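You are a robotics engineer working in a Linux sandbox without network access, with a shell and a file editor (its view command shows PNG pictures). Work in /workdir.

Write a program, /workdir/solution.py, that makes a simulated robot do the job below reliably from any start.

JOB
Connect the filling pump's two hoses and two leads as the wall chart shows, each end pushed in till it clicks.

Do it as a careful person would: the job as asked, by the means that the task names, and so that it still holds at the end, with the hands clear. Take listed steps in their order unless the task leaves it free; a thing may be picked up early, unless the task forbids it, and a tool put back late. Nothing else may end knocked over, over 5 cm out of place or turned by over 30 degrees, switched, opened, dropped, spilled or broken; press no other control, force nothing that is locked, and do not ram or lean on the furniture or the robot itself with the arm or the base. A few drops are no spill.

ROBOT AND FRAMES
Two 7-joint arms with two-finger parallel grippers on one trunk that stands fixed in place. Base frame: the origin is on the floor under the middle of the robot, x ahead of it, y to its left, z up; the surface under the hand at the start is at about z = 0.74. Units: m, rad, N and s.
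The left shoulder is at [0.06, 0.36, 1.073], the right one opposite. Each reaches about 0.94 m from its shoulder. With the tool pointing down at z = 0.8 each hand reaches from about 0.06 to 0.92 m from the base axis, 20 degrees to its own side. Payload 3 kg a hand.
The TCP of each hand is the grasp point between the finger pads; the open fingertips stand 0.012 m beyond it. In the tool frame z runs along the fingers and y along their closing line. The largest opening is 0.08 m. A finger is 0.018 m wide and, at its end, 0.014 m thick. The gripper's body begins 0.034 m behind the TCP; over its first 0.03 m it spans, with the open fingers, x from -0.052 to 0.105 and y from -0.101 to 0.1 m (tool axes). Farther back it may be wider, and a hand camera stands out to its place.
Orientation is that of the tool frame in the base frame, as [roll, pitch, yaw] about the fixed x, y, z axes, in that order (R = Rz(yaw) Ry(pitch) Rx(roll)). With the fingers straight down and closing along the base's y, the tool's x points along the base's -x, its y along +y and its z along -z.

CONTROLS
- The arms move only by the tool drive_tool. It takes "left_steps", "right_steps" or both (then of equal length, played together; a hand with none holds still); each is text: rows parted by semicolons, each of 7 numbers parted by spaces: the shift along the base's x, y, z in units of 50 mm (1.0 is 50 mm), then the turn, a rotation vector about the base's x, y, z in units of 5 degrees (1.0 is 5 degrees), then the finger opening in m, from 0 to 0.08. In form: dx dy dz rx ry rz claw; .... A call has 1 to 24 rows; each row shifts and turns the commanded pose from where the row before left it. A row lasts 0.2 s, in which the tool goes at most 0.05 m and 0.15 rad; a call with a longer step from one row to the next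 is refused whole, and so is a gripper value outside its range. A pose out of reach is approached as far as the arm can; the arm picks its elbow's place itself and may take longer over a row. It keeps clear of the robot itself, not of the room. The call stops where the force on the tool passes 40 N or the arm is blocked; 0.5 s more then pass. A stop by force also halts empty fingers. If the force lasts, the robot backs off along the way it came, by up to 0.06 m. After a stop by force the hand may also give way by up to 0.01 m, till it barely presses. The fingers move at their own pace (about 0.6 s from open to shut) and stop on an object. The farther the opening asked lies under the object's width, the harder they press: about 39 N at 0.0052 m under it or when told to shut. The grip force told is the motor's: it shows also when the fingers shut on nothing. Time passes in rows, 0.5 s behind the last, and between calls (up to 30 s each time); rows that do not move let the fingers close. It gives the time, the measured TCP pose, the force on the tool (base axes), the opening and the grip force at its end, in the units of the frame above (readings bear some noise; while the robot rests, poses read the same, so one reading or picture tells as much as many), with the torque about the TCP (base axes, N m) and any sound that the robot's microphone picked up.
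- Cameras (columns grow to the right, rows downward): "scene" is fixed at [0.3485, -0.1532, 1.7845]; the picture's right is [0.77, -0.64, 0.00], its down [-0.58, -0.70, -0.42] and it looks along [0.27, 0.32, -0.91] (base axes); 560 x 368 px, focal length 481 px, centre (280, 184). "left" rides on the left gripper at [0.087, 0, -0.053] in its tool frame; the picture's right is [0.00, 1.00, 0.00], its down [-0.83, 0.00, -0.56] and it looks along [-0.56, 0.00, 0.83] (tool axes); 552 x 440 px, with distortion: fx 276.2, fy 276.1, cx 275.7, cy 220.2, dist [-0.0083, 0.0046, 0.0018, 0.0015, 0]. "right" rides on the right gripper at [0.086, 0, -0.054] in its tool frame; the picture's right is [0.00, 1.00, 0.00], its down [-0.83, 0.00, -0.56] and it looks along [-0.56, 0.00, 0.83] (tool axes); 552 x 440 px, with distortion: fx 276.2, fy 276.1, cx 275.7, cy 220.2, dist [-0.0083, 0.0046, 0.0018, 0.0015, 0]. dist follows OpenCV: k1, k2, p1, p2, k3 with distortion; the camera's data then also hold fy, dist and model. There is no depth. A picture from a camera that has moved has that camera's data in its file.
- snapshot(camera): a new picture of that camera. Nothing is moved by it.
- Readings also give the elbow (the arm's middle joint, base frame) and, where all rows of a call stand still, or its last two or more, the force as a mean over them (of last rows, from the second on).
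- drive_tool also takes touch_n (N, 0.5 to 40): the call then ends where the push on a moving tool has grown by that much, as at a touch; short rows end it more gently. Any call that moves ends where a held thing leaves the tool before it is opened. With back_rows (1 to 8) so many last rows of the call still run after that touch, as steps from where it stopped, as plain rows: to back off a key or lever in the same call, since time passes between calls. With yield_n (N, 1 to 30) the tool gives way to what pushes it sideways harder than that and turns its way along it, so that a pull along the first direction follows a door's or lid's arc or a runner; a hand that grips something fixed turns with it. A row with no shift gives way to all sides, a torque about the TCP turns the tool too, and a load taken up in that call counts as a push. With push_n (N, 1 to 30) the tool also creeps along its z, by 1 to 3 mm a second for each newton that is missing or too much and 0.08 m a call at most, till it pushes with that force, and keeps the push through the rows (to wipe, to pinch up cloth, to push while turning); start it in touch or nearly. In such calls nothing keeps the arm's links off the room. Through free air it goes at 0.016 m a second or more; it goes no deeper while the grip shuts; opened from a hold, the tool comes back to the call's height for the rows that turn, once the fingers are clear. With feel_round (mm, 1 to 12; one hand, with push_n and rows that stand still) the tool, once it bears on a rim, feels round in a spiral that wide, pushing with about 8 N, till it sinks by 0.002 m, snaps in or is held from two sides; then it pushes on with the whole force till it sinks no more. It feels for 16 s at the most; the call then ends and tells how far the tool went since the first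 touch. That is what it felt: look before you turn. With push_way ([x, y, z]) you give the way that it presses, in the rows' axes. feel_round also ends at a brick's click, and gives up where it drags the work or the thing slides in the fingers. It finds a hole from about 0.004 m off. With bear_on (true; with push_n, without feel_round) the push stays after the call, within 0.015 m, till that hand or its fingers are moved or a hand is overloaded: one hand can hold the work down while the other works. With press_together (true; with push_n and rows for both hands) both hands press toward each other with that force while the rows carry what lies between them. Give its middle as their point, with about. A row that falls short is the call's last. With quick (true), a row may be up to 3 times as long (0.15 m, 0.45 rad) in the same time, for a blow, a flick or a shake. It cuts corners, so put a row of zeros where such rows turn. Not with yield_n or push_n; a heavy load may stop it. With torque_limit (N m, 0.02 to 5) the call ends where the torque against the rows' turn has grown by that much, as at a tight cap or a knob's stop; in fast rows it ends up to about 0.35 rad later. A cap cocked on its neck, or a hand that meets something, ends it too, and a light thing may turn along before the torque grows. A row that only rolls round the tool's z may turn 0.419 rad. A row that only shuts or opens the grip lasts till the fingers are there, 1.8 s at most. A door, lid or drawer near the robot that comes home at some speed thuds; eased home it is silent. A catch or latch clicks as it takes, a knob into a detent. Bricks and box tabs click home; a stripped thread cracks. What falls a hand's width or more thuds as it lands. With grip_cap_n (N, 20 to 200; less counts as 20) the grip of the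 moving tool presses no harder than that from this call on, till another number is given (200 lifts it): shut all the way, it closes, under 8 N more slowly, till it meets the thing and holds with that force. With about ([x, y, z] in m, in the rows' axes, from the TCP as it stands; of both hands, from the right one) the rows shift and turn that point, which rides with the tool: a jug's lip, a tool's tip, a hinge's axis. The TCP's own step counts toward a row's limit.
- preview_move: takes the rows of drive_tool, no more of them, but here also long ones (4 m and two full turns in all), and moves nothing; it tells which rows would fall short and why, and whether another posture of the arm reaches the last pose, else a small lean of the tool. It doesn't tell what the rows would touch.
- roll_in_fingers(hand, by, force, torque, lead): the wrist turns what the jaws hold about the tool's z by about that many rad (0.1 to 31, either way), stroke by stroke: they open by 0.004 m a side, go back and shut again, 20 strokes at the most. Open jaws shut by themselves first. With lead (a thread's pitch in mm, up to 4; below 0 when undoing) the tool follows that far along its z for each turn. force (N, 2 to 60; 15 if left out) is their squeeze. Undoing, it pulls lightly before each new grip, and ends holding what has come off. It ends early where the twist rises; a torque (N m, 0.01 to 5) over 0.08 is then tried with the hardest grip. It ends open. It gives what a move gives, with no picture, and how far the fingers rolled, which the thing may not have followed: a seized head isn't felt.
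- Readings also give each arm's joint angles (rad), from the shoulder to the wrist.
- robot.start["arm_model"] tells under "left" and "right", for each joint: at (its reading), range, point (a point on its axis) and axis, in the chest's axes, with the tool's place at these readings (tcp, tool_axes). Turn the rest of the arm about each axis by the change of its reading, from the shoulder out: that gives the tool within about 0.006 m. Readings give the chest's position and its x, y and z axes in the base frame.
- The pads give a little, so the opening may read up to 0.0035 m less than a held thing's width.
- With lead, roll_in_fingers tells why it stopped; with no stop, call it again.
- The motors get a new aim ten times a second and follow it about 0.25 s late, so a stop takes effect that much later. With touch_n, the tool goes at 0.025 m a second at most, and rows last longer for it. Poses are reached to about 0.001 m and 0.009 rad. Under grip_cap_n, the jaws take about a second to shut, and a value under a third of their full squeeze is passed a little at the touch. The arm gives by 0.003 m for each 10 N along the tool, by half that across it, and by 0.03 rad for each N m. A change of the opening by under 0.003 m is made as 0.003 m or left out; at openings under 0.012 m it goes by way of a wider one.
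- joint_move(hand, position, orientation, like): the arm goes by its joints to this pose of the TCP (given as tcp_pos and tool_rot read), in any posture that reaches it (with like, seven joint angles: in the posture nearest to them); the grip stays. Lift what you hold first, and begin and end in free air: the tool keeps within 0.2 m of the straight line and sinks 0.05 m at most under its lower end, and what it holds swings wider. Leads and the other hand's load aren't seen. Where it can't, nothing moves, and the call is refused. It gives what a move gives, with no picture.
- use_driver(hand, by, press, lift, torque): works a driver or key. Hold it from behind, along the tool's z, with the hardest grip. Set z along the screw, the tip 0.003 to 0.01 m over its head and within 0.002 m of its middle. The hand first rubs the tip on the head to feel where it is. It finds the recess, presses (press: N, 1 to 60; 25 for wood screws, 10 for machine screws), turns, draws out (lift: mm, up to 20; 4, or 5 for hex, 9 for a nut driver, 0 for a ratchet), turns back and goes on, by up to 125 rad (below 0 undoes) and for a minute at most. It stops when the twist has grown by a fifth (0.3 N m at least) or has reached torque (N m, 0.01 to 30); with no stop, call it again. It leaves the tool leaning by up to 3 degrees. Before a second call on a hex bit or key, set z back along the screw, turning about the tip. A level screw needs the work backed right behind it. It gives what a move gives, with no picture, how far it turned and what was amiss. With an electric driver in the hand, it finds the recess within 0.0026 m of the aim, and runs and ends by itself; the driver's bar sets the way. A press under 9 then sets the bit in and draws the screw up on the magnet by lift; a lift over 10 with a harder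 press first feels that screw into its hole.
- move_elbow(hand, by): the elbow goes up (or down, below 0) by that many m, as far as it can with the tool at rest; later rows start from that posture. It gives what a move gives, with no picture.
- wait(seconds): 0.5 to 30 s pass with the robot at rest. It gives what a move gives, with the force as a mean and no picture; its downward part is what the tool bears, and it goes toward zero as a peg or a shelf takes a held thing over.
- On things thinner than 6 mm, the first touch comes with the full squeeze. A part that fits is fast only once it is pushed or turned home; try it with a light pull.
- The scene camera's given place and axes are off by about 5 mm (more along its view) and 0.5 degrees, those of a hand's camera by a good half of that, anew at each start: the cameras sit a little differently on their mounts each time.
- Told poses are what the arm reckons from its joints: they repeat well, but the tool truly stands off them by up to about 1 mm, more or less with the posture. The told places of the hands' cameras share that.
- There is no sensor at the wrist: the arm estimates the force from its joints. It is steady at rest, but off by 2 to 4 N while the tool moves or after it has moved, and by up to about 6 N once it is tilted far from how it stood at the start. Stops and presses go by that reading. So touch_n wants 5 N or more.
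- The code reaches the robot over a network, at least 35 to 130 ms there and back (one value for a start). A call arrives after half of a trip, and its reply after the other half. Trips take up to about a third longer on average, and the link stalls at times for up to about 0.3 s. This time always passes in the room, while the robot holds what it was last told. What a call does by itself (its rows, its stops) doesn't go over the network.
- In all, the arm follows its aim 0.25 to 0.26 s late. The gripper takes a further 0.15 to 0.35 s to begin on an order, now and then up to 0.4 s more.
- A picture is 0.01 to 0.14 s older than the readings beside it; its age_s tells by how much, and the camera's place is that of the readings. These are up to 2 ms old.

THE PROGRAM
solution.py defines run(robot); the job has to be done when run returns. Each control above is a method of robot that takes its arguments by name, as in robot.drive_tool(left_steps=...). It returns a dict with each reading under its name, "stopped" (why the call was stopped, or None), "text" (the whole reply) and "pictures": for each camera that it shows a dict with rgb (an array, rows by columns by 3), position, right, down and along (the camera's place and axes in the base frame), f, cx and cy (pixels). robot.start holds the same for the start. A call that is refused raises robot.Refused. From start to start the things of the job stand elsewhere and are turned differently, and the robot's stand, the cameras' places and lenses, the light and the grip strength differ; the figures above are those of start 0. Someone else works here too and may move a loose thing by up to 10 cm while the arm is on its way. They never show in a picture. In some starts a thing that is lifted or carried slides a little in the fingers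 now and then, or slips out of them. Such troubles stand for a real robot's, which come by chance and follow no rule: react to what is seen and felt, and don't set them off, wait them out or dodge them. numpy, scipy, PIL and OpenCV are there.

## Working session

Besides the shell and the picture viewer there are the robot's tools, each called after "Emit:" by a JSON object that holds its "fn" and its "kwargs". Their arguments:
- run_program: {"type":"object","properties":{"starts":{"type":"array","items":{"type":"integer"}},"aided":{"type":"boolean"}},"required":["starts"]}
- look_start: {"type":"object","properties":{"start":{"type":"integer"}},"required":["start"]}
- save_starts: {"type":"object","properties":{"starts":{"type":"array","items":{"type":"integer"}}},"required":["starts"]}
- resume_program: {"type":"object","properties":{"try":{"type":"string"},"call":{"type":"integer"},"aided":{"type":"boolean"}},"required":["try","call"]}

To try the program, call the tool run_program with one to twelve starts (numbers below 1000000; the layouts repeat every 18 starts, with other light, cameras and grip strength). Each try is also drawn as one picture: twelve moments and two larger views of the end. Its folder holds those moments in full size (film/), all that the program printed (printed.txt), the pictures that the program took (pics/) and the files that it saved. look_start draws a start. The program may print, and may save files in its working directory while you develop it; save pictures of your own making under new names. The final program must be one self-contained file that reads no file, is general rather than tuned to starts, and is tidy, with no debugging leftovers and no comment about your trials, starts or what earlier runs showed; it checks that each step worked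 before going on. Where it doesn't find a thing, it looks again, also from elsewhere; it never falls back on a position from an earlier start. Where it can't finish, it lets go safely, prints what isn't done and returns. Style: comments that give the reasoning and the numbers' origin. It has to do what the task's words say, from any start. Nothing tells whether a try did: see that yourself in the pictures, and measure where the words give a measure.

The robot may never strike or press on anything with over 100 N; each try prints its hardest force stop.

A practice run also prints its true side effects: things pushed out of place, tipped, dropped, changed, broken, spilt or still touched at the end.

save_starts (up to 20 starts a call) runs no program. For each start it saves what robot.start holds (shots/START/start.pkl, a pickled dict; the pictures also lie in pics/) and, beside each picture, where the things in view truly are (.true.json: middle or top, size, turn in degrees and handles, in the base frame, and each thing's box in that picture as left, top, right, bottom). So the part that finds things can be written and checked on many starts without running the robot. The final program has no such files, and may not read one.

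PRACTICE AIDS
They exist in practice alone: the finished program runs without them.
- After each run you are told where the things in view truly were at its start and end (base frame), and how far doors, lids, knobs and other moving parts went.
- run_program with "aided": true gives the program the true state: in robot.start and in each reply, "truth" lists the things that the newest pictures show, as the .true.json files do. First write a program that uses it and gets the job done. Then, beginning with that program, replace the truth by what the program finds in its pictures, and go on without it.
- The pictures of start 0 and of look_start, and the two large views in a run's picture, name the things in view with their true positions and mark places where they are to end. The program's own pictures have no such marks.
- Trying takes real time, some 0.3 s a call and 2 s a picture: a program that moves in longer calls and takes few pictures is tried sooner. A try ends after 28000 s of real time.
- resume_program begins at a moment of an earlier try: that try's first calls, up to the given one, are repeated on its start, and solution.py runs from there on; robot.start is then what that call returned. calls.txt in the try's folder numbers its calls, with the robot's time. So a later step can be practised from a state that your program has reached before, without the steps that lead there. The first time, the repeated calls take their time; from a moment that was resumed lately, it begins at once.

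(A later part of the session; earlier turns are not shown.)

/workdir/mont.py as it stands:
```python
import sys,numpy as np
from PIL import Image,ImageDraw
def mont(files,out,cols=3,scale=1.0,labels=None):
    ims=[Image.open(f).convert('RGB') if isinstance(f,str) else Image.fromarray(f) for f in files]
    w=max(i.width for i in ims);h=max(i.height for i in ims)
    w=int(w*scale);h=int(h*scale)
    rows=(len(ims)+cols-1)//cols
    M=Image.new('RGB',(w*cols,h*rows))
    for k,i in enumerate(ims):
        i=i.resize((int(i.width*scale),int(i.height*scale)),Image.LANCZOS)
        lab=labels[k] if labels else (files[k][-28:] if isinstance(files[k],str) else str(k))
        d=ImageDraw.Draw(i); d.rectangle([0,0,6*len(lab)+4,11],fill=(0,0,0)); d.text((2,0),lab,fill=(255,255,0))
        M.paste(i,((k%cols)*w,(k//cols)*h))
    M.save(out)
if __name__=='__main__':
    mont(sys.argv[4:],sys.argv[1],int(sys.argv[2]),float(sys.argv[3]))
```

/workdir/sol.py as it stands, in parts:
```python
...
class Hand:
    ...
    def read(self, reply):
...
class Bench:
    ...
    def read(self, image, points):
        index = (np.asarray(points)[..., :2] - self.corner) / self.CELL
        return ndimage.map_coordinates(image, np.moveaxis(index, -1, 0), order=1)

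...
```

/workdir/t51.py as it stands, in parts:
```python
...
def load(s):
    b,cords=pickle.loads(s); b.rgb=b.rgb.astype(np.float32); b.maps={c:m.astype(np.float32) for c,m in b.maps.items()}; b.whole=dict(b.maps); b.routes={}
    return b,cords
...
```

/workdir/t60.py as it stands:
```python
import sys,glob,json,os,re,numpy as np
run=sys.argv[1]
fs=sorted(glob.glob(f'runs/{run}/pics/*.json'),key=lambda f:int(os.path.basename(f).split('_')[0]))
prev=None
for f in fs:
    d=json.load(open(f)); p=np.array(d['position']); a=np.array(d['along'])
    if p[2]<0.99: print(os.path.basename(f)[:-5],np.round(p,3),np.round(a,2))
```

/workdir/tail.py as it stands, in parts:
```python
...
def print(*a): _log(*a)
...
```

View /workdir/v/d.png

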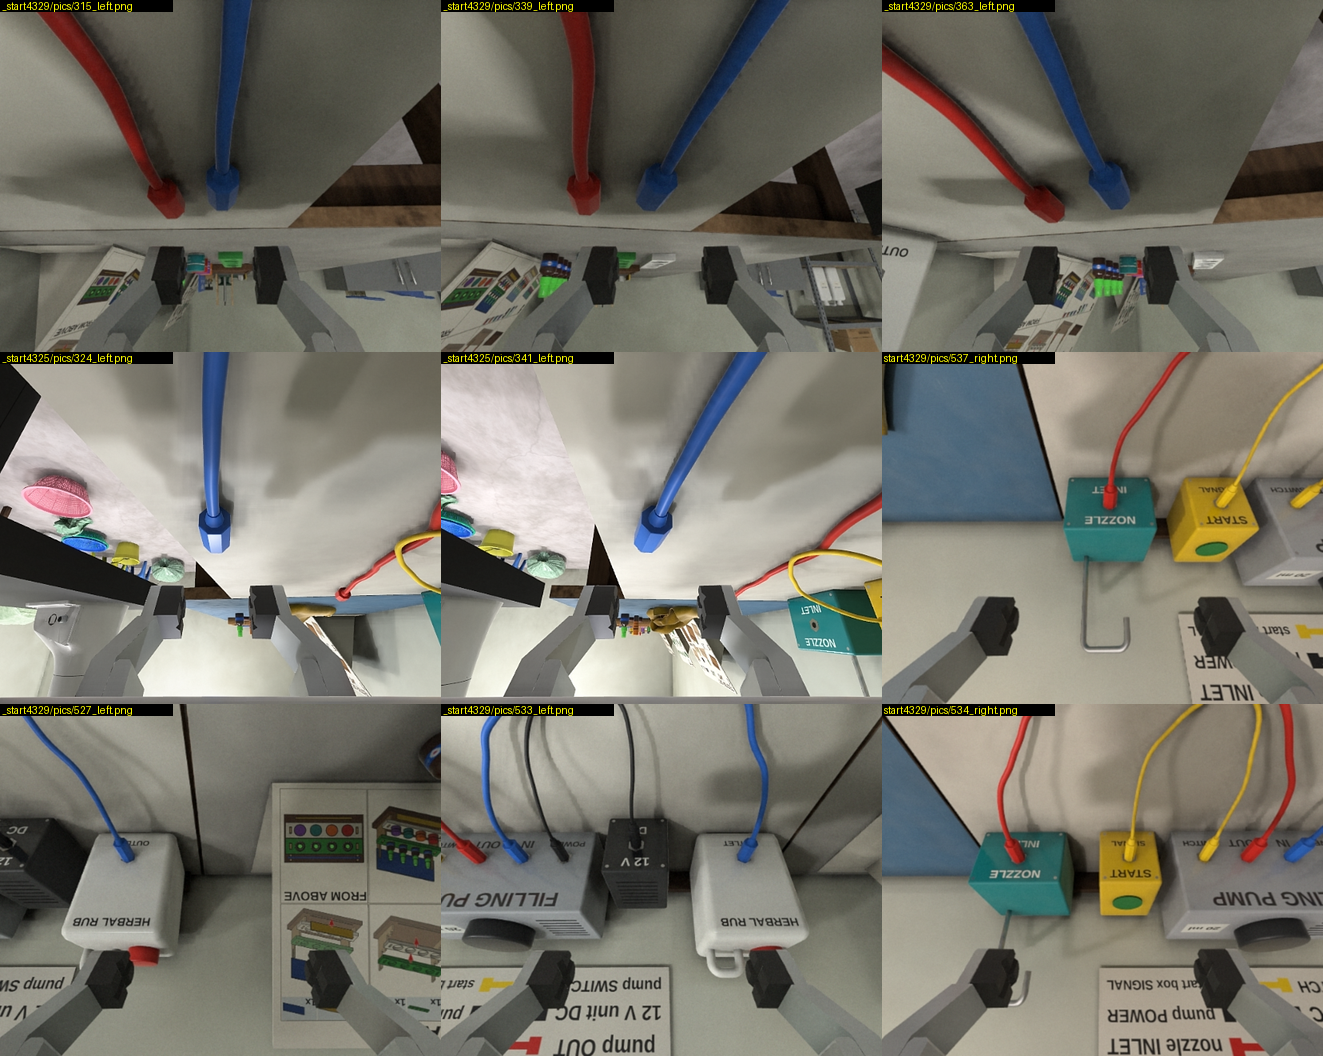

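Emit:
{"fn": "run_program", "kwargs": {"starts": [4333,4334,4335,4336,4337,4338,70214,515151,808083,999331]}}

```text
start 4333: the program ran to its end; ended at 1099 s after 674 calls; force stops 0; side effects: none; picture: runs/032_start4333/film.png
truly, at the start (base frame, m): blue hose middle [0.453, 0.173, 0.744]; blue coupling middle [0.432, 0.456, 0.748], turned -158.0 degrees; blue coupling middle [0.474, -0.109, 0.748], turned -116.0 degrees; red hose middle [0.503, 0.11, 0.744]; red coupling middle [0.525, 0.392, 0.748], turned 31.0 degrees; red coupling middle [0.491, -0.172, 0.748], turned -60.0 degrees; black lead middle [0.527, 0.268, 0.743]; black plug middle [0.51, 0.457, 0.746], turned -151.0 degrees; black plug middle [0.544, 0.078, 0.746], turned 20.0 degrees; yellow lead middle [0.599, 0.005, 0.743]; yellow plug middle [0.641, 0.193, 0.746], turned 21.0 degrees; yellow plug middle [0.557, -0.182, 0.746], turned 57.0 degrees; yellow switch box middle [0.755, -0.032, 0.787], turned -93.0 degrees; power unit middle [0.73, 0.36, 0.785], turned -88.0 degrees; white supply can middle [0.776, 0.49, 0.838], turned -90.0 degrees; nozzle stand middle [0.757, -0.18, 0.853], turned -83.0 degrees
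truly, at the end (base frame, m): blue hose middle [0.586, 0.341, 0.764]; blue coupling middle [0.715, 0.49, 0.79], turned 109.0 degrees; blue coupling middle [0.715, 0.184, 0.79], turned 62.0 degrees; red hose middle [0.586, -0.024, 0.764]; red coupling middle [0.715, 0.126, 0.79], turned -156.0 degrees; red coupling middle [0.715, -0.181, 0.79], turned -61.0 degrees; black lead middle [0.637, 0.341, 0.768]; black plug middle [0.7, 0.361, 0.791], turned 15.0 degrees; black plug middle [0.711, 0.243, 0.791], turned 89.0 degrees; yellow lead middle [0.614, 0.025, 0.767]; yellow plug middle [0.714, 0.068, 0.79], turned 105.0 degrees; yellow plug middle [0.714, -0.03, 0.79], turned -1.0 degrees; tester spray middle [0.376, -0.652, 0.779], turned -90.0 degrees; yellow cloth middle [0.529, -0.448, 0.758], its own corners [[0.488, -0.51, 0.743], [0.463, -0.384, 0.764], [0.56, -0.472, 0.782], [0.589, -0.573, 0.742]], 27% lying open; white tester jar middle [0.496, -0.682, 0.766], turned -90.0 degrees
yellow lead: taking a plug to start box SIGNAL
yellow lead: clicked into start box SIGNAL
yellow lead: taking a plug to pump SWITCH
yellow lead: clicked into pump SWITCH
black lead: lifting it clear of the others
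black lead: taking a plug to 12 V unit DC
black lead: lifting it clear of the others
black lead: taking a plug to 12 V unit DC
black lead: taking a plug to 12 V unit DC
blue hose: taking a plug to can OUTLET
blue hose: clicked into can OUTLET
blue hose: taking a plug to pump IN
blue hose: clicked into pump IN
red hose: taking a plug to nozzle INLET
red hose: clicked into nozzle INLET
red hose: taking a plug to pump OUT
red hose: clicked into pump OUT
black lead: lifting it clear of the others
black lead: taking a plug to 12 V unit DC
black lead: clicked into 12 V unit DC
black lead: taking a plug to pump POWER
black lead: clicked into pump POWER

start 4334: the program ran to its end; ended at 618 s after 401 calls; force stops 0; side effects: none; picture: runs/032_start4334/film.png
truly, at the start (base frame, m): blue hose middle [0.513, 0.129, 0.744]; blue coupling middle [0.515, 0.412, 0.748], turned -78.0 degrees; blue coupling middle [0.489, -0.153, 0.748], turned -69.0 degrees; red hose middle [0.484, 0.151, 0.749]; red coupling middle [0.432, 0.429, 0.748], turned -175.0 degrees; red coupling middle [0.543, -0.126, 0.748], turned 12.0 degrees; black lead middle [0.63, 0.221, 0.743]; black plug middle [0.619, 0.41, 0.746], turned 47.0 degrees; black plug middle [0.641, 0.031, 0.746], turned 46.0 degrees; yellow lead middle [0.587, -0.004, 0.743]; yellow plug middle [0.591, 0.188, 0.746], turned 33.0 degrees; yellow plug middle [0.584, -0.196, 0.746], turned 69.0 degrees; light switch rocker middle [0.833, 0.2, 1.243], turned to 7.0 degrees (shut -7.0, open 7.0); white supply can middle [0.745, 0.443, 0.838], turned -95.0 degrees; nozzle stand middle [0.777, -0.222, 0.853], turned -90.0 degrees; power unit middle [0.776, 0.31, 0.785], turned -90.0 degrees
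truly, at the end (base frame, m): blue hose middle [0.587, 0.294, 0.764]; blue coupling middle [0.715, 0.445, 0.79], turned -119.0 degrees; blue coupling middle [0.715, 0.134, 0.79], turned 87.0 degrees; red hose middle [0.583, -0.073, 0.768]; red coupling middle [0.715, 0.076, 0.79], turned 91.0 degrees; red coupling middle [0.715, -0.221, 0.79], turned 90.0 degrees; black lead middle [0.615, 0.258, 0.769]; black plug middle [0.711, 0.31, 0.79], turned 106.0 degrees; black plug middle [0.712, 0.192, 0.79], turned 90.0 degrees; yellow lead middle [0.615, -0.035, 0.767]; yellow plug middle [0.714, 0.018, 0.79], turned 111.0 degrees; yellow plug middle [0.714, -0.099, 0.79], turned -24.0 degrees; tester spray middle [0.376, -0.702, 0.779], turned -90.0 degrees; yellow cloth middle [0.529, -0.498, 0.758], its own corners [[0.488, -0.56, 0.743], [0.463, -0.434, 0.764], [0.56, -0.522, 0.782], [0.589, -0.623, 0.742]], 27% lying open; white tester jar middle [0.496, -0.732, 0.766], turned -90.0 degrees
truly, parts that move: light switch rocker turns from -7 (shut) to 7 (open) degrees: 7 at the start, 7 to 7 on the way, 7 at the end
yellow lead: taking a plug to start box SIGNAL
yellow lead: clicked into start box SIGNAL
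yellow lead: taking a plug to pump SWITCH
yellow lead: clicked into pump SWITCH
black lead: moving a plug to a free spot
black lead: taking a plug to 12 V unit DC
black lead: clicked into 12 V unit DC
black lead: moving a plug to a free spot
black lead: taking a plug to pump POWER
black lead: clicked into pump POWER
red hose: taking a plug to nozzle INLET
red hose: clicked into nozzle INLET
red hose: taking a plug to pump OUT
red hose: clicked into pump OUT
blue hose: taking a plug to can OUTLET
blue hose: clicked into can OUTLET
blue hose: taking a plug to pump IN
blue hose: clicked into pump IN

start 4335: the program ran to its end; ended at 770 s after 464 calls; force stops 0; side effects: none; picture: runs/032_start4335/film.png
truly, at the start (base frame, m): blue hose middle [0.515, 0.205, 0.744]; blue coupling middle [0.552, 0.485, 0.748], turned -167.0 degrees; blue coupling middle [0.48, -0.076, 0.748], turned -121.0 degrees; red hose middle [0.587, 0.071, 0.744]; red coupling middle [0.576, 0.352, 0.748], turned -160.0 degrees; red coupling middle [0.622, -0.21, 0.748], turned -17.0 degrees; black lead middle [0.617, 0.289, 0.743]; black plug middle [0.645, 0.477, 0.746], turned 31.0 degrees; black plug middle [0.59, 0.101, 0.746], turned 28.0 degrees; yellow lead middle [0.692, 0.06, 0.743]; yellow plug middle [0.71, 0.251, 0.746], turned 28.0 degrees; yellow plug middle [0.673, -0.132, 0.746], turned 64.0 degrees; white supply can middle [0.785, 0.496, 0.838], turned -89.0 degrees; power unit middle [0.797, 0.347, 0.785], turned -94.0 degrees
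truly, at the end (base frame, m): blue hose middle [0.637, 0.343, 0.764]; blue coupling middle [0.765, 0.496, 0.79], turned 153.0 degrees; blue coupling middle [0.765, 0.184, 0.79], turned 76.0 degrees; red hose middle [0.625, -0.025, 0.768]; red coupling middle [0.765, 0.126, 0.79], turned -89.0 degrees; red coupling middle [0.742, -0.175, 0.79], turned 61.0 degrees; black lead middle [0.665, 0.301, 0.768]; black plug middle [0.761, 0.349, 0.79], turned -116.0 degrees; black plug middle [0.762, 0.242, 0.79], turned 81.0 degrees; yellow lead middle [0.665, 0.016, 0.766]; yellow plug middle [0.764, 0.068, 0.79], turned 126.0 degrees; yellow plug middle [0.764, -0.049, 0.79], turned -14.0 degrees; tester spray middle [0.426, -0.652, 0.779], turned -90.0 degrees; yellow cloth middle [0.579, -0.448, 0.758], its own corners [[0.538, -0.51, 0.743], [0.513, -0.384, 0.764], [0.61, -0.472, 0.782], [0.639, -0.573, 0.742]], 27% lying open; white tester jar middle [0.546, -0.682, 0.766], turned -90.0 degrees
yellow lead: moving a plug to a free spot
yellow lead: taking a plug to start box SIGNAL
yellow lead: clicked into start box SIGNAL
yellow lead: taking a plug to pump SWITCH
yellow lead: clicked into pump SWITCH
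black lead: taking a plug to 12 V unit DC
black lead: clicked into 12 V unit DC
black lead: moving a plug to a free spot
black lead: taking a plug to pump POWER
black lead: clicked into pump POWER
blue hose: taking a plug to can OUTLET
blue hose: clicked into can OUTLET
blue hose: taking a plug to pump IN
blue hose: clicked into pump IN
red hose: lifting it clear of the others
red hose: taking a plug to nozzle INLET
red hose: clicked into nozzle INLET
red hose: taking a plug to pump OUT
red hose: clicked into pump OUT

start 4336: the program ran to its end; ended at 821 s after 470 calls; force stops 0; side effects: none; picture: runs/032_start4336/film.png
truly, at the start (base frame, m): blue hose middle [0.461, 0.084, 0.744]; blue coupling middle [0.475, 0.366, 0.748], turned -165.0 degrees; blue coupling middle [0.449, -0.199, 0.748], turned -123.0 degrees; red hose middle [0.505, 0.011, 0.744]; red coupling middle [0.518, 0.293, 0.748], turned -153.0 degrees; red coupling middle [0.492, -0.272, 0.748], turned -19.0 degrees; black lead middle [0.621, 0.286, 0.743]; black plug middle [0.677, 0.467, 0.746], turned 27.0 degrees; black plug middle [0.565, 0.104, 0.746], turned 25.0 degrees; yellow lead middle [0.589, -0.07, 0.743]; yellow plug middle [0.624, 0.119, 0.746], turned 23.0 degrees; yellow plug middle [0.554, -0.258, 0.746], turned 59.0 degrees; nozzle stand middle [0.706, -0.218, 0.853], turned -88.0 degrees; yellow switch box middle [0.76, -0.078, 0.787], turned -92.0 degrees; filling pump middle [0.776, 0.105, 0.817], turned -90.0 degrees; white supply can middle [0.768, 0.438, 0.838], turned -92.0 degrees
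truly, at the end (base frame, m): blue hose middle [0.586, 0.29, 0.764]; blue coupling middle [0.715, 0.438, 0.79], turned 176.0 degrees; blue coupling middle [0.715, 0.134, 0.79], turned 73.0 degrees; red hose middle [0.568, -0.071, 0.768]; red coupling middle [0.715, 0.076, 0.79], turned 27.0 degrees; red coupling middle [0.68, -0.219, 0.79], turned 29.0 degrees; black lead middle [0.617, 0.259, 0.766]; black plug middle [0.711, 0.313, 0.79], turned -23.0 degrees; black plug middle [0.712, 0.192, 0.79], turned 90.0 degrees; yellow lead middle [0.614, -0.023, 0.767]; yellow plug middle [0.714, 0.018, 0.79], turned -104.0 degrees; yellow plug middle [0.714, -0.077, 0.79], turned -80.0 degrees; tester spray middle [0.376, -0.702, 0.779], turned -90.0 degrees; yellow cloth middle [0.529, -0.498, 0.758], its own corners [[0.488, -0.56, 0.743], [0.463, -0.434, 0.764], [0.56, -0.522, 0.782], [0.589, -0.623, 0.742]], 27% lying open; white tester jar middle [0.496, -0.732, 0.766], turned -90.0 degrees
yellow lead: taking a plug to start box SIGNAL
yellow lead: clicked into start box SIGNAL
yellow lead: taking a plug to pump SWITCH
yellow lead: clicked into pump SWITCH
black lead: moving a plug to a free spot
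black lead: lifting it clear of the others
black lead: taking a plug to 12 V unit DC
black lead: clicked into 12 V unit DC
black lead: taking a plug to pump POWER
black lead: clicked into pump POWER
blue hose: taking a plug to can OUTLET
blue hose: clicked into can OUTLET
blue hose: taking a plug to pump IN
blue hose: clicked into pump IN
red hose: lifting it clear of the others
red hose: taking a plug to nozzle INLET
red hose: clicked into nozzle INLET
red hose: taking a plug to pump OUT
red hose: clicked into pump OUT

start 4337: the program ran to its end; ended at 591 s after 365 calls; force stops 0; side effects: delivery hose a on the floor; delivery hose b on the floor; picture: runs/032_start4337/film.png
truly, at the start (base frame, m): blue hose middle [0.482, 0.12, 0.744]; blue coupling middle [0.497, 0.403, 0.748], turned -166.0 degrees; blue coupling middle [0.467, -0.162, 0.748], turned -124.0 degrees; red hose middle [0.533, 0.06, 0.744]; red coupling middle [0.543, 0.343, 0.748], turned -153.0 degrees; red coupling middle [0.524, -0.223, 0.748], turned -19.0 degrees; black lead middle [0.602, 0.283, 0.743]; black plug middle [0.556, 0.467, 0.746], turned 56.0 degrees; black plug middle [0.649, 0.099, 0.746], turned 43.0 degrees; yellow lead middle [0.596, 0.07, 0.743]; yellow plug middle [0.587, 0.262, 0.746], turned 28.0 degrees; yellow plug middle [0.587, -0.122, 0.746], turned 77.0 degrees; light switch rocker middle [0.833, 0.2, 1.243], turned to 7.0 degrees (shut -7.0, open 7.0); yellow switch box middle [0.717, -0.08, 0.787], turned -88.0 degrees; white supply can middle [0.742, 0.438, 0.838], turned -83.0 degrees; power unit middle [0.728, 0.294, 0.785], turned -85.0 degrees
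truly, at the end (base frame, m): blue hose middle [0.585, 0.29, 0.763]; blue coupling middle [0.715, 0.436, 0.79], turned 144.0 degrees; blue coupling middle [0.715, 0.134, 0.79], turned -35.0 degrees; black lead middle [0.615, 0.25, 0.767]; black plug middle [0.711, 0.293, 0.79], turned -100.0 degrees; black plug middle [0.711, 0.192, 0.79], turned 88.0 degrees; yellow lead middle [0.615, -0.024, 0.767]; yellow plug middle [0.714, 0.018, 0.79], turned -132.0 degrees; yellow plug middle [0.714, -0.08, 0.79], turned -93.0 degrees; tester spray middle [0.376, -0.702, 0.779], turned -90.0 degrees; yellow cloth middle [0.529, -0.498, 0.758], its own corners [[0.488, -0.56, 0.743], [0.463, -0.434, 0.764], [0.56, -0.522, 0.782], [0.589, -0.623, 0.742]], 27% lying open; white tester jar middle [0.496, -0.732, 0.766], turned -90.0 degrees; teal balm jar middle [0.531, 0.756, 0.757], turned 170.0 degrees
truly, parts that move: light switch rocker turns from -7 (shut) to 7 (open) degrees: 7 at the start, 7 to 7 on the way, 7 at the end
yellow lead: taking a plug to start box SIGNAL
yellow lead: clicked into start box SIGNAL
yellow lead: taking a plug to pump SWITCH
yellow lead: clicked into pump SWITCH
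black lead: taking a plug to 12 V unit DC
black lead: clicked into 12 V unit DC
black lead: taking a plug to pump POWER
black lead: clicked into pump POWER
blue hose: taking a plug to can OUTLET
blue hose: clicked into can OUTLET
blue hose: taking a plug to pump IN
blue hose: clicked into pump IN
red hose: lifting it clear of the others
Stopped: no plug can be found or reached
Not done: the red hose is not in pump OUT.
Not done: the red hose is not in nozzle INLET.

start 4338: the program ran to its end; ended at 912 s after 539 calls; force stops 0; side effects: none; picture: runs/032_start4338/film.png
truly, at the start (base frame, m): blue hose middle [0.507, 0.19, 0.745]; blue coupling middle [0.44, 0.464, 0.748], turned -135.0 degrees; blue coupling middle [0.598, -0.078, 0.749], turned 113.0 degrees; red hose middle [0.561, 0.065, 0.744]; red coupling middle [0.589, 0.346, 0.748], turned -135.0 degrees; red coupling middle [0.535, -0.217, 0.748], turned -66.0 degrees; black lead middle [0.619, 0.238, 0.743]; black plug middle [0.662, 0.422, 0.746], turned 165.0 degrees; black plug middle [0.619, 0.052, 0.747], turned 110.0 degrees; yellow lead middle [0.614, 0.009, 0.743]; yellow plug middle [0.593, 0.2, 0.746], turned 57.0 degrees; yellow plug middle [0.631, -0.182, 0.746], turned 24.0 degrees; yellow switch box middle [0.742, -0.091, 0.787], turned -90.0 degrees; nozzle stand middle [0.73, -0.221, 0.853], turned -95.0 degrees; white supply can middle [0.753, 0.441, 0.838], turned -96.0 degrees; filling pump middle [0.776, 0.105, 0.817], turned -90.0 degrees
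truly, at the end (base frame, m): blue hose middle [0.587, 0.293, 0.764]; blue coupling middle [0.715, 0.444, 0.79], turned 108.0 degrees; blue coupling middle [0.715, 0.134, 0.79], turned 85.0 degrees; red hose middle [0.58, -0.072, 0.769]; red coupling middle [0.715, 0.076, 0.79], turned -90.0 degrees; red coupling middle [0.706, -0.218, 0.79], turned -90.0 degrees; black lead middle [0.616, 0.261, 0.766]; black plug middle [0.711, 0.308, 0.79], turned -105.0 degrees; black plug middle [0.711, 0.192, 0.79], turned 92.0 degrees; yellow lead middle [0.615, -0.029, 0.767]; yellow plug middle [0.714, 0.018, 0.79], turned 102.0 degrees; yellow plug middle [0.714, -0.09, 0.79], turned 87.0 degrees; tester spray middle [0.376, -0.702, 0.779], turned -90.0 degrees; yellow cloth middle [0.529, -0.498, 0.758], its own corners [[0.488, -0.56, 0.743], [0.463, -0.434, 0.764], [0.56, -0.522, 0.782], [0.589, -0.623, 0.742]], 27% lying open; white tester jar middle [0.496, -0.732, 0.766], turned -90.0 degrees; teal balm jar middle [0.531, 0.756, 0.757], turned 170.0 degrees
black lead: lifting it clear of the others
black lead: taking a plug to 12 V unit DC
black lead: clicked into 12 V unit DC
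black lead: moving a plug to a free spot
black lead: taking a plug to pump POWER
black lead: clicked into pump POWER
yellow lead: moving a plug to a free spot
yellow lead: taking a plug to start box SIGNAL
yellow lead: clicked into start box SIGNAL
yellow lead: taking a plug to pump SWITCH
yellow lead: clicked into pump SWITCH
blue hose: lifting it clear of the others
blue hose: taking a plug to can OUTLET
blue hose: clicked into can OUTLET
blue hose: taking a plug to pump IN
blue hose: clicked into pump IN
red hose: lifting it clear of the others
red hose: taking a plug to nozzle INLET
red hose: clicked into nozzle INLET
red hose: taking a plug to pump OUT
red hose: clicked into pump OUT

start 70214: the program ran to its end; ended at 575 s after 380 calls; force stops 0; side effects: none; picture: runs/032_start70214/film.png
truly, at the start (base frame, m): blue hose middle [0.513, 0.129, 0.744]; blue coupling middle [0.515, 0.411, 0.748], turned -78.0 degrees; blue coupling middle [0.489, -0.153, 0.748], turned -69.0 degrees; red hose middle [0.484, 0.151, 0.749]; red coupling middle [0.432, 0.429, 0.748], turned -175.0 degrees; red coupling middle [0.543, -0.127, 0.748], turned 12.0 degrees; black lead middle [0.63, 0.22, 0.743]; black plug middle [0.619, 0.41, 0.746], turned 47.0 degrees; black plug middle [0.641, 0.031, 0.746], turned 46.0 degrees; yellow lead middle [0.587, -0.005, 0.743]; yellow plug middle [0.591, 0.187, 0.746], turned 33.0 degrees; yellow plug middle [0.584, -0.196, 0.746], turned 69.0 degrees; white supply can middle [0.745, 0.443, 0.838], turned -95.0 degrees; power unit middle [0.776, 0.31, 0.785], turned -90.0 degrees; yellow switch box middle [0.776, -0.1, 0.787], turned -90.0 degrees; filling pump middle [0.776, 0.105, 0.817], turned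 -90.0 degrees
truly, at the end (base frame, m): blue hose middle [0.587, 0.294, 0.764]; blue coupling middle [0.715, 0.445, 0.79], turned -99.0 degrees; blue coupling middle [0.715, 0.134, 0.79], turned 89.0 degrees; red hose middle [0.583, -0.073, 0.768]; red coupling middle [0.715, 0.076, 0.79], turned 90.0 degrees; red coupling middle [0.715, -0.222, 0.79], turned 90.0 degrees; black lead middle [0.616, 0.258, 0.768]; black plug middle [0.712, 0.31, 0.79], turned 162.0 degrees; black plug middle [0.712, 0.192, 0.79], turned 90.0 degrees; yellow lead middle [0.615, -0.035, 0.768]; yellow plug middle [0.714, 0.018, 0.79], turned -103.0 degrees; yellow plug middle [0.714, -0.1, 0.79], turned -77.0 degrees; tester spray middle [0.376, -0.702, 0.779], turned -90.0 degrees; yellow cloth middle [0.529, -0.498, 0.758], its own corners [[0.487, -0.56, 0.743], [0.463, -0.434, 0.764], [0.56, -0.522, 0.782], [0.589, -0.623, 0.742]], 27% lying open; white tester jar middle [0.496, -0.732, 0.766], turned -90.0 degrees; teal balm jar middle [0.531, 0.756, 0.757], turned 170.0 degrees
yellow lead: taking a plug to start box SIGNAL
yellow lead: clicked into start box SIGNAL
yellow lead: taking a plug to pump SWITCH
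yellow lead: clicked into pump SWITCH
black lead: moving a plug to a free spot
black lead: taking a plug to 12 V unit DC
black lead: clicked into 12 V unit DC
black lead: moving a plug to a free spot
black lead: taking a plug to pump POWER
black lead: clicked into pump POWER
red hose: taking a plug to nozzle INLET
red hose: clicked into nozzle INLET
red hose: taking a plug to pump OUT
red hose: clicked into pump OUT
blue hose: taking a plug to can OUTLET
blue hose: clicked into can OUTLET
blue hose: taking a plug to pump IN
blue hose: clicked into pump IN

start 515151: the program ran to its end; ended at 732 s after 484 calls; force stops 0; side effects: none; picture: runs/032_start515151/film.png
truly, at the start (base frame, m): blue hose middle [0.455, 0.113, 0.744]; blue coupling middle [0.466, 0.396, 0.748], turned -165.0 degrees; blue coupling middle [0.444, -0.17, 0.748], turned -123.0 degrees; red hose middle [0.499, 0.13, 0.744]; red coupling middle [0.501, 0.413, 0.748], turned -151.0 degrees; red coupling middle [0.497, -0.153, 0.748], turned -17.0 degrees; black lead middle [0.617, 0.214, 0.743]; black plug middle [0.572, 0.398, 0.746], turned 49.0 degrees; black plug middle [0.662, 0.029, 0.746], turned 49.0 degrees; yellow lead middle [0.58, 0.035, 0.744]; yellow plug middle [0.62, 0.223, 0.751], turned -146.0 degrees; yellow plug middle [0.542, -0.153, 0.746], turned 20.0 degrees; power unit middle [0.714, 0.294, 0.785], turned -89.0 degrees; light switch rocker middle [0.834, 0.2, 1.243], turned to 7.0 degrees (shut -7.0, open 7.0); white supply can middle [0.749, 0.435, 0.838], turned -93.0 degrees; yellow switch box middle [0.739, -0.084, 0.787], turned -92.0 degrees
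truly, at the end (base frame, m): blue hose middle [0.585, 0.289, 0.763]; blue coupling middle [0.715, 0.436, 0.79], turned 159.0 degrees; blue coupling middle [0.715, 0.134, 0.79], turned -44.0 degrees; red hose middle [0.586, -0.075, 0.764]; red coupling middle [0.715, 0.076, 0.79], turned -142.0 degrees; black lead middle [0.601, 0.246, 0.768]; black plug middle [0.683, 0.295, 0.791], turned 8.0 degrees; black plug middle [0.712, 0.192, 0.79], turned 90.0 degrees; yellow lead middle [0.614, -0.027, 0.767]; yellow plug middle [0.714, 0.018, 0.79], turned -133.0 degrees; yellow plug middle [0.714, -0.083, 0.79], turned -1.0 degrees; tester spray middle [0.376, -0.702, 0.779], turned -90.0 degrees; yellow cloth middle [0.529, -0.498, 0.758], its own corners [[0.487, -0.56, 0.743], [0.463, -0.434, 0.764], [0.56, -0.522, 0.782], [0.589, -0.623, 0.742]], 27% lying open; white tester jar middle [0.496, -0.732, 0.766], turned -90.0 degrees
truly, parts that move: light switch rocker turns from -7 (shut) to 7 (open) degrees: 7 at the start, 7 to 7 on the way, 7 at the end
yellow lead: taking a plug to start box SIGNAL
yellow lead: clicked into start box SIGNAL
yellow lead: moving a plug to a free spot
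yellow lead: taking a plug to pump SWITCH
yellow lead: clicked into pump SWITCH
black lead: taking a plug to 12 V unit DC
black lead: clicked into 12 V unit DC
black lead: moving a plug to a free spot
black lead: taking a plug to pump POWER
black lead: clicked into pump POWER
blue hose: taking a plug to can OUTLET
blue hose: clicked into can OUTLET
blue hose: taking a plug to pump IN
blue hose: clicked into pump IN
red hose: taking a plug to nozzle INLET
red hose: clicked into nozzle INLET
red hose: taking a plug to pump OUT
red hose: clicked into pump OUT

start 808083: the program ran to its end; ended at 678 s after 422 calls; force stops 0; side effects: none; picture: runs/032_start808083/film.png
truly, at the start (base frame, m): blue hose middle [0.455, 0.113, 0.744]; blue coupling middle [0.466, 0.396, 0.748], turned -165.0 degrees; blue coupling middle [0.444, -0.17, 0.748], turned -123.0 degrees; red hose middle [0.499, 0.13, 0.744]; red coupling middle [0.501, 0.413, 0.748], turned -151.0 degrees; red coupling middle [0.497, -0.153, 0.748], turned -17.0 degrees; black lead middle [0.617, 0.214, 0.743]; black plug middle [0.572, 0.398, 0.746], turned 49.0 degrees; black plug middle [0.662, 0.029, 0.746], turned 49.0 degrees; yellow lead middle [0.58, 0.035, 0.744]; yellow plug middle [0.62, 0.223, 0.751], turned -146.0 degrees; yellow plug middle [0.542, -0.153, 0.746], turned 20.0 degrees; yellow switch box middle [0.739, -0.084, 0.787], turned -92.0 degrees; nozzle stand middle [0.76, -0.233, 0.853], turned -93.0 degrees; filling pump middle [0.776, 0.105, 0.817], turned -90.0 degrees; power unit middle [0.714, 0.294, 0.785], turned -89.0 degrees
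truly, at the end (base frame, m): blue hose middle [0.585, 0.289, 0.764]; blue coupling middle [0.715, 0.435, 0.79], turned 173.0 degrees; blue coupling middle [0.715, 0.134, 0.79], turned 80.0 degrees; red hose middle [0.586, -0.075, 0.764]; red coupling middle [0.715, 0.076, 0.79], turned -105.0 degrees; red coupling middle [0.715, -0.233, 0.79], turned -4.0 degrees; black lead middle [0.602, 0.246, 0.767]; black plug middle [0.686, 0.294, 0.79], turned 103.0 degrees; black plug middle [0.712, 0.192, 0.79], turned 90.0 degrees; yellow lead middle [0.614, -0.022, 0.767]; yellow plug middle [0.714, 0.018, 0.79], turned -122.0 degrees; yellow plug middle [0.714, -0.076, 0.79], turned 53.0 degrees; tester spray middle [0.376, -0.702, 0.779], turned -90.0 degrees; yellow cloth middle [0.529, -0.498, 0.758], its own corners [[0.487, -0.56, 0.743], [0.463, -0.434, 0.764], [0.56, -0.522, 0.782], [0.589, -0.623, 0.742]], 27% lying open; white tester jar middle [0.496, -0.732, 0.766], turned -90.0 degrees; teal balm jar middle [0.531, 0.756, 0.757], turned 170.0 degrees
yellow lead: taking a plug to start box SIGNAL
yellow lead: clicked into start box SIGNAL
yellow lead: moving a plug to a free spot
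yellow lead: taking a plug to pump SWITCH
yellow lead: clicked into pump SWITCH
black lead: taking a plug to 12 V unit DC
black lead: clicked into 12 V unit DC
black lead: moving a plug to a free spot
black lead: taking a plug to pump POWER
black lead: clicked into pump POWER
blue hose: taking a plug to can OUTLET
blue hose: clicked into can OUTLET
blue hose: taking a plug to pump IN
blue hose: clicked into pump IN
red hose: taking a plug to nozzle INLET
red hose: clicked into nozzle INLET
red hose: taking a plug to pump OUT
red hose: clicked into pump OUT

start 999331: the program ran to its end; ended at 900 s after 529 calls; force stops 0; side effects: none; picture: runs/032_start999331/film.png
truly, at the start (base frame, m): blue hose middle [0.623, 0.177, 0.745]; blue coupling middle [0.589, 0.456, 0.748], turned -166.0 degrees; blue coupling middle [0.691, -0.098, 0.748], turned -41.0 degrees; red hose middle [0.598, 0.032, 0.744]; red coupling middle [0.566, 0.313, 0.748], turned -86.0 degrees; red coupling middle [0.638, -0.249, 0.748], turned -10.0 degrees; black lead middle [0.631, 0.237, 0.744]; black plug middle [0.659, 0.424, 0.746], turned -1.0 degrees; black plug middle [0.581, 0.056, 0.753], turned -156.0 degrees; yellow lead middle [0.659, 0.037, 0.745]; yellow plug middle [0.711, 0.22, 0.746], turned -11.0 degrees; yellow plug middle [0.647, -0.153, 0.746], turned -174.0 degrees; yellow switch box middle [0.773, -0.092, 0.787], turned -93.0 degrees; nozzle stand middle [0.775, -0.228, 0.853], turned -84.0 degrees
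truly, at the end (base frame, m): blue hose middle [0.629, 0.286, 0.764]; blue coupling middle [0.749, 0.437, 0.79], turned -15.0 degrees; blue coupling middle [0.765, 0.13, 0.79], turned 86.0 degrees; red hose middle [0.628, -0.074, 0.764]; red coupling middle [0.765, 0.072, 0.79], turned 152.0 degrees; black lead middle [0.667, 0.257, 0.766]; black plug middle [0.761, 0.31, 0.79], turned -18.0 degrees; black plug middle [0.762, 0.188, 0.79], turned 90.0 degrees; yellow lead middle [0.657, -0.03, 0.769]; yellow plug middle [0.764, 0.014, 0.79], turned -91.0 degrees; yellow plug middle [0.748, -0.092, 0.79], turned -90.0 degrees; tester spray middle [0.426, -0.702, 0.779], turned -90.0 degrees; yellow cloth middle [0.579, -0.498, 0.758], its own corners [[0.538, -0.56, 0.743], [0.513, -0.434, 0.764], [0.61, -0.522, 0.782], [0.639, -0.623, 0.742]], 27% lying open; white tester jar middle [0.546, -0.732, 0.766], turned -90.0 degrees; teal balm jar middle [0.581, 0.756, 0.757], turned 170.0 degrees
yellow lead: moving a plug to a free spot
yellow lead: taking a plug to start box SIGNAL
yellow lead: clicked into start box SIGNAL
yellow lead: taking a plug to pump SWITCH
yellow lead: clicked into pump SWITCH
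black lead: lifting it clear of the others
black lead: taking a plug to 12 V unit DC
black lead: clicked into 12 V unit DC
black lead: taking a plug to pump POWER
black lead: clicked into pump POWER
red hose: taking a plug to nozzle INLET
red hose: clicked into nozzle INLET
red hose: moving a plug to a free spot
red hose: taking a plug to pump OUT
red hose: clicked into pump OUT
blue hose: lifting it clear of the others
blue hose: taking a plug to can OUTLET
blue hose: clicked into can OUTLET
blue hose: taking a plug to pump IN
blue hose: clicked into pump IN
```

```bash
cd /workdir && R=runs/032_start4337; ls $R/film; python3 t60.py 032_start4337 | tail -8; ls $R/pics | grep png | sort -n | tail -32 | tr '\n' ' '; echo; python3 - <<'EOF'
L=open('/workdir/runs/032_start4337/calls.txt').read().splitlines()
print(' | '.join(l.replace('drive_tool','d').replace('snapshot','S').replace('joint_move','J') for l in L[300:]))
EOF
```

```text
00_0s.png
01_32s.png
02_57s.png
03_88s.png
04_116s.png
05_148s.png
06_191s.png
07_240s.png
08_297s.png
09_392s.png
10_490s.png
11_591s.png
279_left [0.558 0.436 0.779] [ 0.9  -0.   -0.44]
299_left [0.465 0.128 0.888] [-0.06 -0.9  -0.43]
301_left [0.464 0.127 0.839] [-0.06 -0.9  -0.43]
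303_left [0.465 0.128 0.799] [-0.07 -0.9  -0.44]
313_left [0.556 0.133 0.779] [ 0.9   0.   -0.43]
358_left [ 0.526 -0.088  0.924] [-0.01 -0.68 -0.74]
360_left [ 0.526 -0.091  0.875] [-0.01 -0.67 -0.74]
362_left [ 0.526 -0.09   0.834] [-0.01 -0.67 -0.74]
279_left.png 291_left.png 292_right.png 294_left.png 295_right.png 299_left.png 301_left.png 303_left.png 313_left.png 349_left.png 350_right.png 352_left.png 353_right.png 358_left.png 360_left.png 362_left.png 385_left.png 386_right.png 388_left.png 389_right.png 391_left.png 392_right.png 394_left.png 395_right.png 397_left.png 398_right.png 400_left.png 401_right.png 403_left.png 404_right.png 406_left.png 407_right.png 
301 458.4 s d | 302 460.1 s d | 303 462.5 s d | 304 463.4 s d | 305 464.9 s d | 306 468.6 s J | 307 471.3 s d | 308 471.3 s S | 309 471.4 s S | 310 473.9 s d | 311 474.0 s S | 312 474.0 s S | 313 489.8 s d | 314 493.4 s d | 315 496.1 s d | 316 496.1 s S | 317 497.3 s d | 318 497.3 s S | 319 498.5 s d | 320 498.5 s S | 321 500.4 s d | 322 502.7 s d | 323 503.5 s d | 324 505.4 s d | 325 507.2 s d | 326 529.1 s d | 327 533.6 s d | 328 538.2 s d | 329 543.5 s d | 330 546.1 s d | 331 547.8 s d | 332 550.2 s d | 333 550.9 s d | 334 552.6 s d | 335 553.6 s d | 336 555.5 s d | 337 556.7 s d | 338 558.2 s d | 339 561.1 s J | 340 564.4 s d | 341 564.4 s S | 342 564.5 s S | 343 566.3 s d | 344 566.3 s S | 345 566.4 s S | 346 570.1 s d | 347 570.2 s S | 348 570.2 s S | 349 572.8 s d | 350 572.9 s S | 351 572.9 s S | 352 576.1 s d | 353 576.2 s S | 354 576.3 s S | 355 578.8 s d | 356 578.9 s S | 357 578.9 s S | 358 583.2 s d | 359 583.2 s S | 360 583.3 s S | 361 585.8 s d | 362 585.9 s S | 363 586.0 s S | 364 588.6 s d | 365 591.3 s d
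```

View /workdir/runs/032_start4337/film.png

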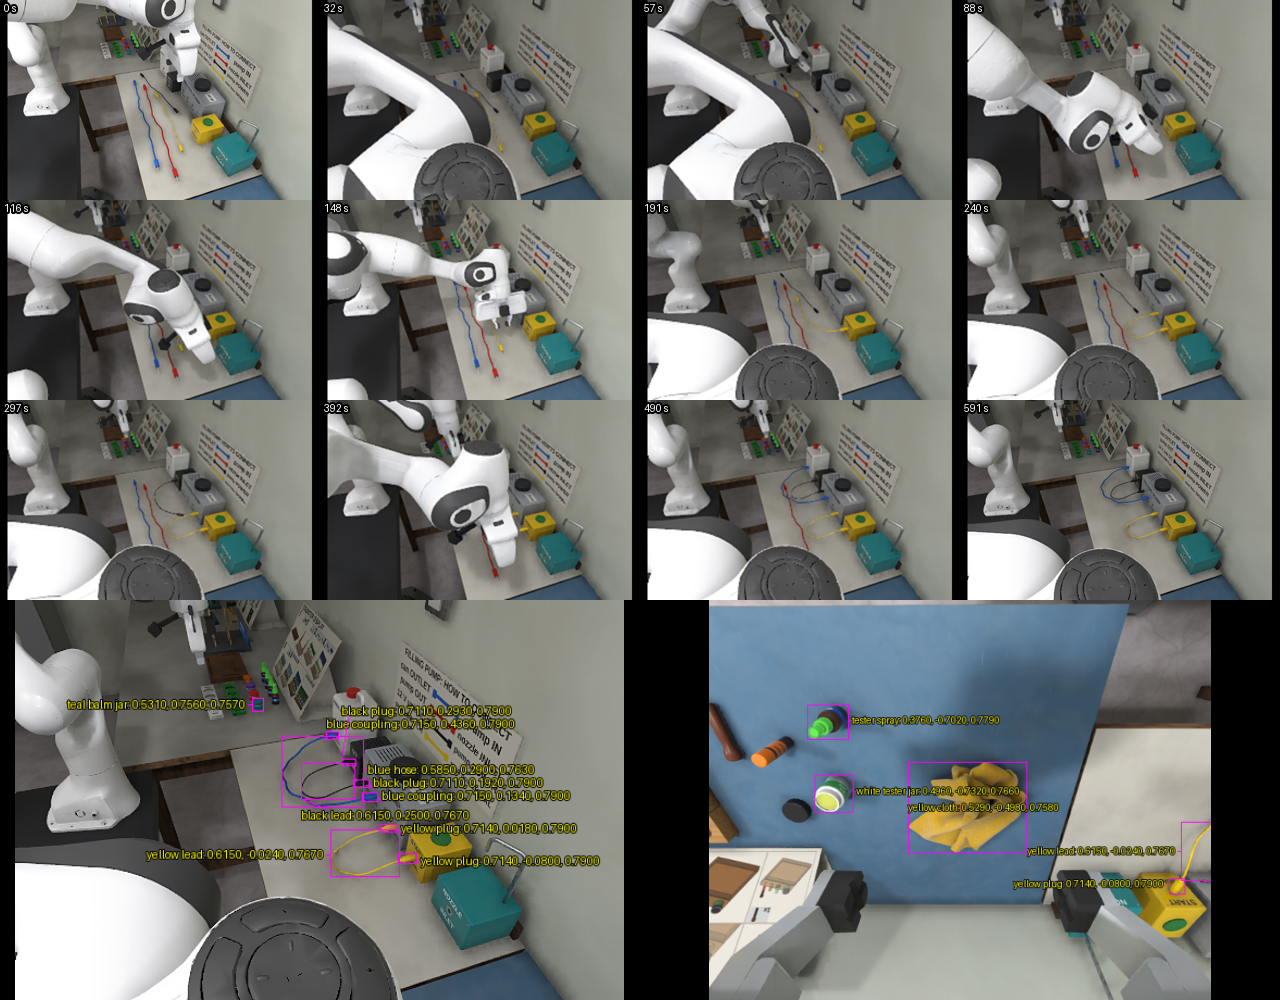

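```bash
cd /workdir && cat > solution.py <<'EOF'
import numpy as np
def run(robot):
    s=robot.start
    print('t',s['time'],'tcp',s['left_tcp_pos'],np.round(np.degrees(s['left_tool_rot'])),'gap',s['left_finger_gap'],'F',s['left_ft_force'], [l for l in s.get('text','').splitlines() if l.startswith('heard')])
    for k in range(3):
        for cam in ('scene','left'):
            r=robot.snapshot(camera=cam)
            for t in r.get('truth',[]):
                if 'red' in str(t.get('name','')): print(k,cam,{a:b for a,b in t.items() if a in('name','middle','turn')})
        robot.wait(seconds=0.5)
EOF
python3 - <<'EOF'
import json
for n in (358,360,362):
    d=json.load(open(f'/workdir/runs/032_start4337/pics/{n}_left.json')); print(d['position'],d['along'])
EOF
P=runs/032_start4337/pics; python3 mont.py v/d.png 3 0.75 $P/349_left.png $P/350_right.png $P/352_left.png $P/353_right.png $P/358_left.png $P/362_left.png
```

```text
[0.5264, -0.088, 0.924] [-0.0139, -0.675, -0.7377]
[0.5261, -0.0909, 0.875] [-0.0122, -0.6728, -0.7398]
[0.5264, -0.0898, 0.8345] [-0.0128, -0.6719, -0.7405]
```

View /workdir/v/d.png

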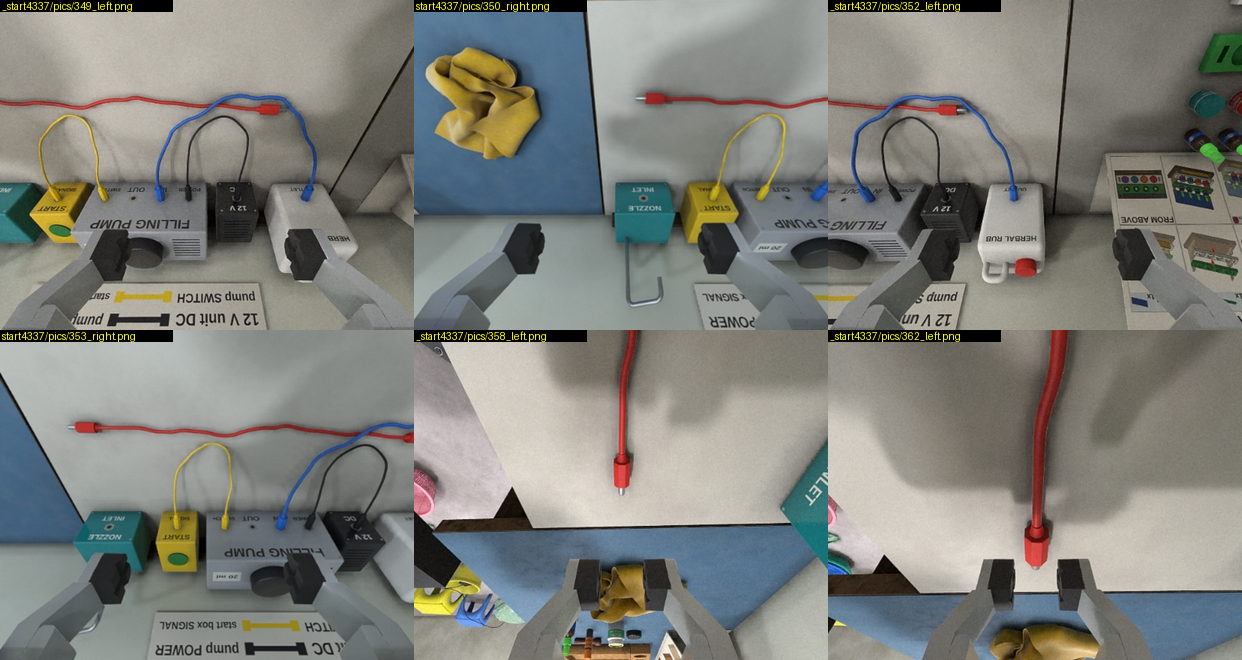

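Emit:
{"fn": "resume_program", "kwargs": {"try": "032_start4337", "call": 329, "aided": true}}

```text
start 4337: the program ran to its end; ended at 547 s after 9 calls; force stops 0; side effects: delivery hose is still touched; picture: runs/033_start4337/film.png
truly, at the start (base frame, m): blue hose middle [0.482, 0.12, 0.744]; blue coupling middle [0.497, 0.403, 0.748], turned -166.0 degrees; blue coupling middle [0.467, -0.162, 0.748], turned -124.0 degrees; red hose middle [0.533, 0.06, 0.744]; red coupling middle [0.543, 0.343, 0.748], turned -153.0 degrees; red coupling middle [0.524, -0.223, 0.748], turned -19.0 degrees; black lead middle [0.602, 0.283, 0.743]; black plug middle [0.556, 0.467, 0.746], turned 56.0 degrees; black plug middle [0.649, 0.099, 0.746], turned 43.0 degrees; yellow lead middle [0.596, 0.07, 0.743]; yellow plug middle [0.587, 0.262, 0.746], turned 28.0 degrees; yellow plug middle [0.587, -0.122, 0.746], turned 77.0 degrees; light switch rocker middle [0.833, 0.2, 1.243], turned to 7.0 degrees (shut -7.0, open 7.0); yellow switch box middle [0.717, -0.08, 0.787], turned -88.0 degrees; white supply can middle [0.742, 0.438, 0.838], turned -83.0 degrees; power unit middle [0.728, 0.294, 0.785], turned -85.0 degrees
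truly, at the end (base frame, m): blue coupling middle [0.715, 0.436, 0.79], turned 144.0 degrees; blue coupling middle [0.715, 0.134, 0.79], turned -35.0 degrees; red hose middle [0.445, 0.089, 0.792]; red coupling middle [0.47, -0.172, 0.878], turned 2.0 degrees; black lead middle [0.615, 0.25, 0.767]; black plug middle [0.711, 0.293, 0.79], turned -100.0 degrees; black plug middle [0.711, 0.192, 0.79], turned 88.0 degrees; yellow lead middle [0.615, -0.024, 0.767]; yellow plug middle [0.714, 0.018, 0.79], turned -132.0 degrees; yellow plug middle [0.714, -0.08, 0.79], turned -93.0 degrees; yellow switch box middle [0.777, -0.08, 0.787], turned -90.0 degrees; nozzle stand middle [0.777, -0.224, 0.853], turned -90.0 degrees; tester spray middle [0.376, -0.702, 0.779], turned -90.0 degrees; yellow cloth middle [0.529, -0.498, 0.758], its own corners [[0.488, -0.56, 0.743], [0.463, -0.434, 0.764], [0.56, -0.522, 0.782], [0.589, -0.623, 0.742]], 27% lying open; white tester jar middle [0.496, -0.732, 0.766], turned -90.0 degrees; filling pump middle [0.777, 0.105, 0.817], turned -90.0 degrees
truly, parts that move: light switch rocker turns from -7 (shut) to 7 (open) degrees: 7 at the start, 7 to 7 on the way, 7 at the end
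t 543.5 tcp [0.4715, -0.1327, 0.8836] [-180.    8.   90.] gap 0.0049 F [0.0, 0.1, -1.0] []
0 scene {'name': 'red hose'}
0 scene {'name': 'red coupling'}
0 scene {'name': 'red coupling'}
0 left {'name': 'red hose'}
0 left {'name': 'red coupling'}
0 left {'name': 'red coupling'}
1 scene {'name': 'red hose'}
1 scene {'name': 'red coupling'}
1 scene {'name': 'red coupling'}
1 left {'name': 'red hose'}
1 left {'name': 'red coupling'}
1 left {'name': 'red coupling'}
2 scene {'name': 'red hose'}
2 scene {'name': 'red coupling'}
2 scene {'name': 'red coupling'}
2 left {'name': 'red hose'}
2 left {'name': 'red coupling'}
2 left {'name': 'red coupling'}
```

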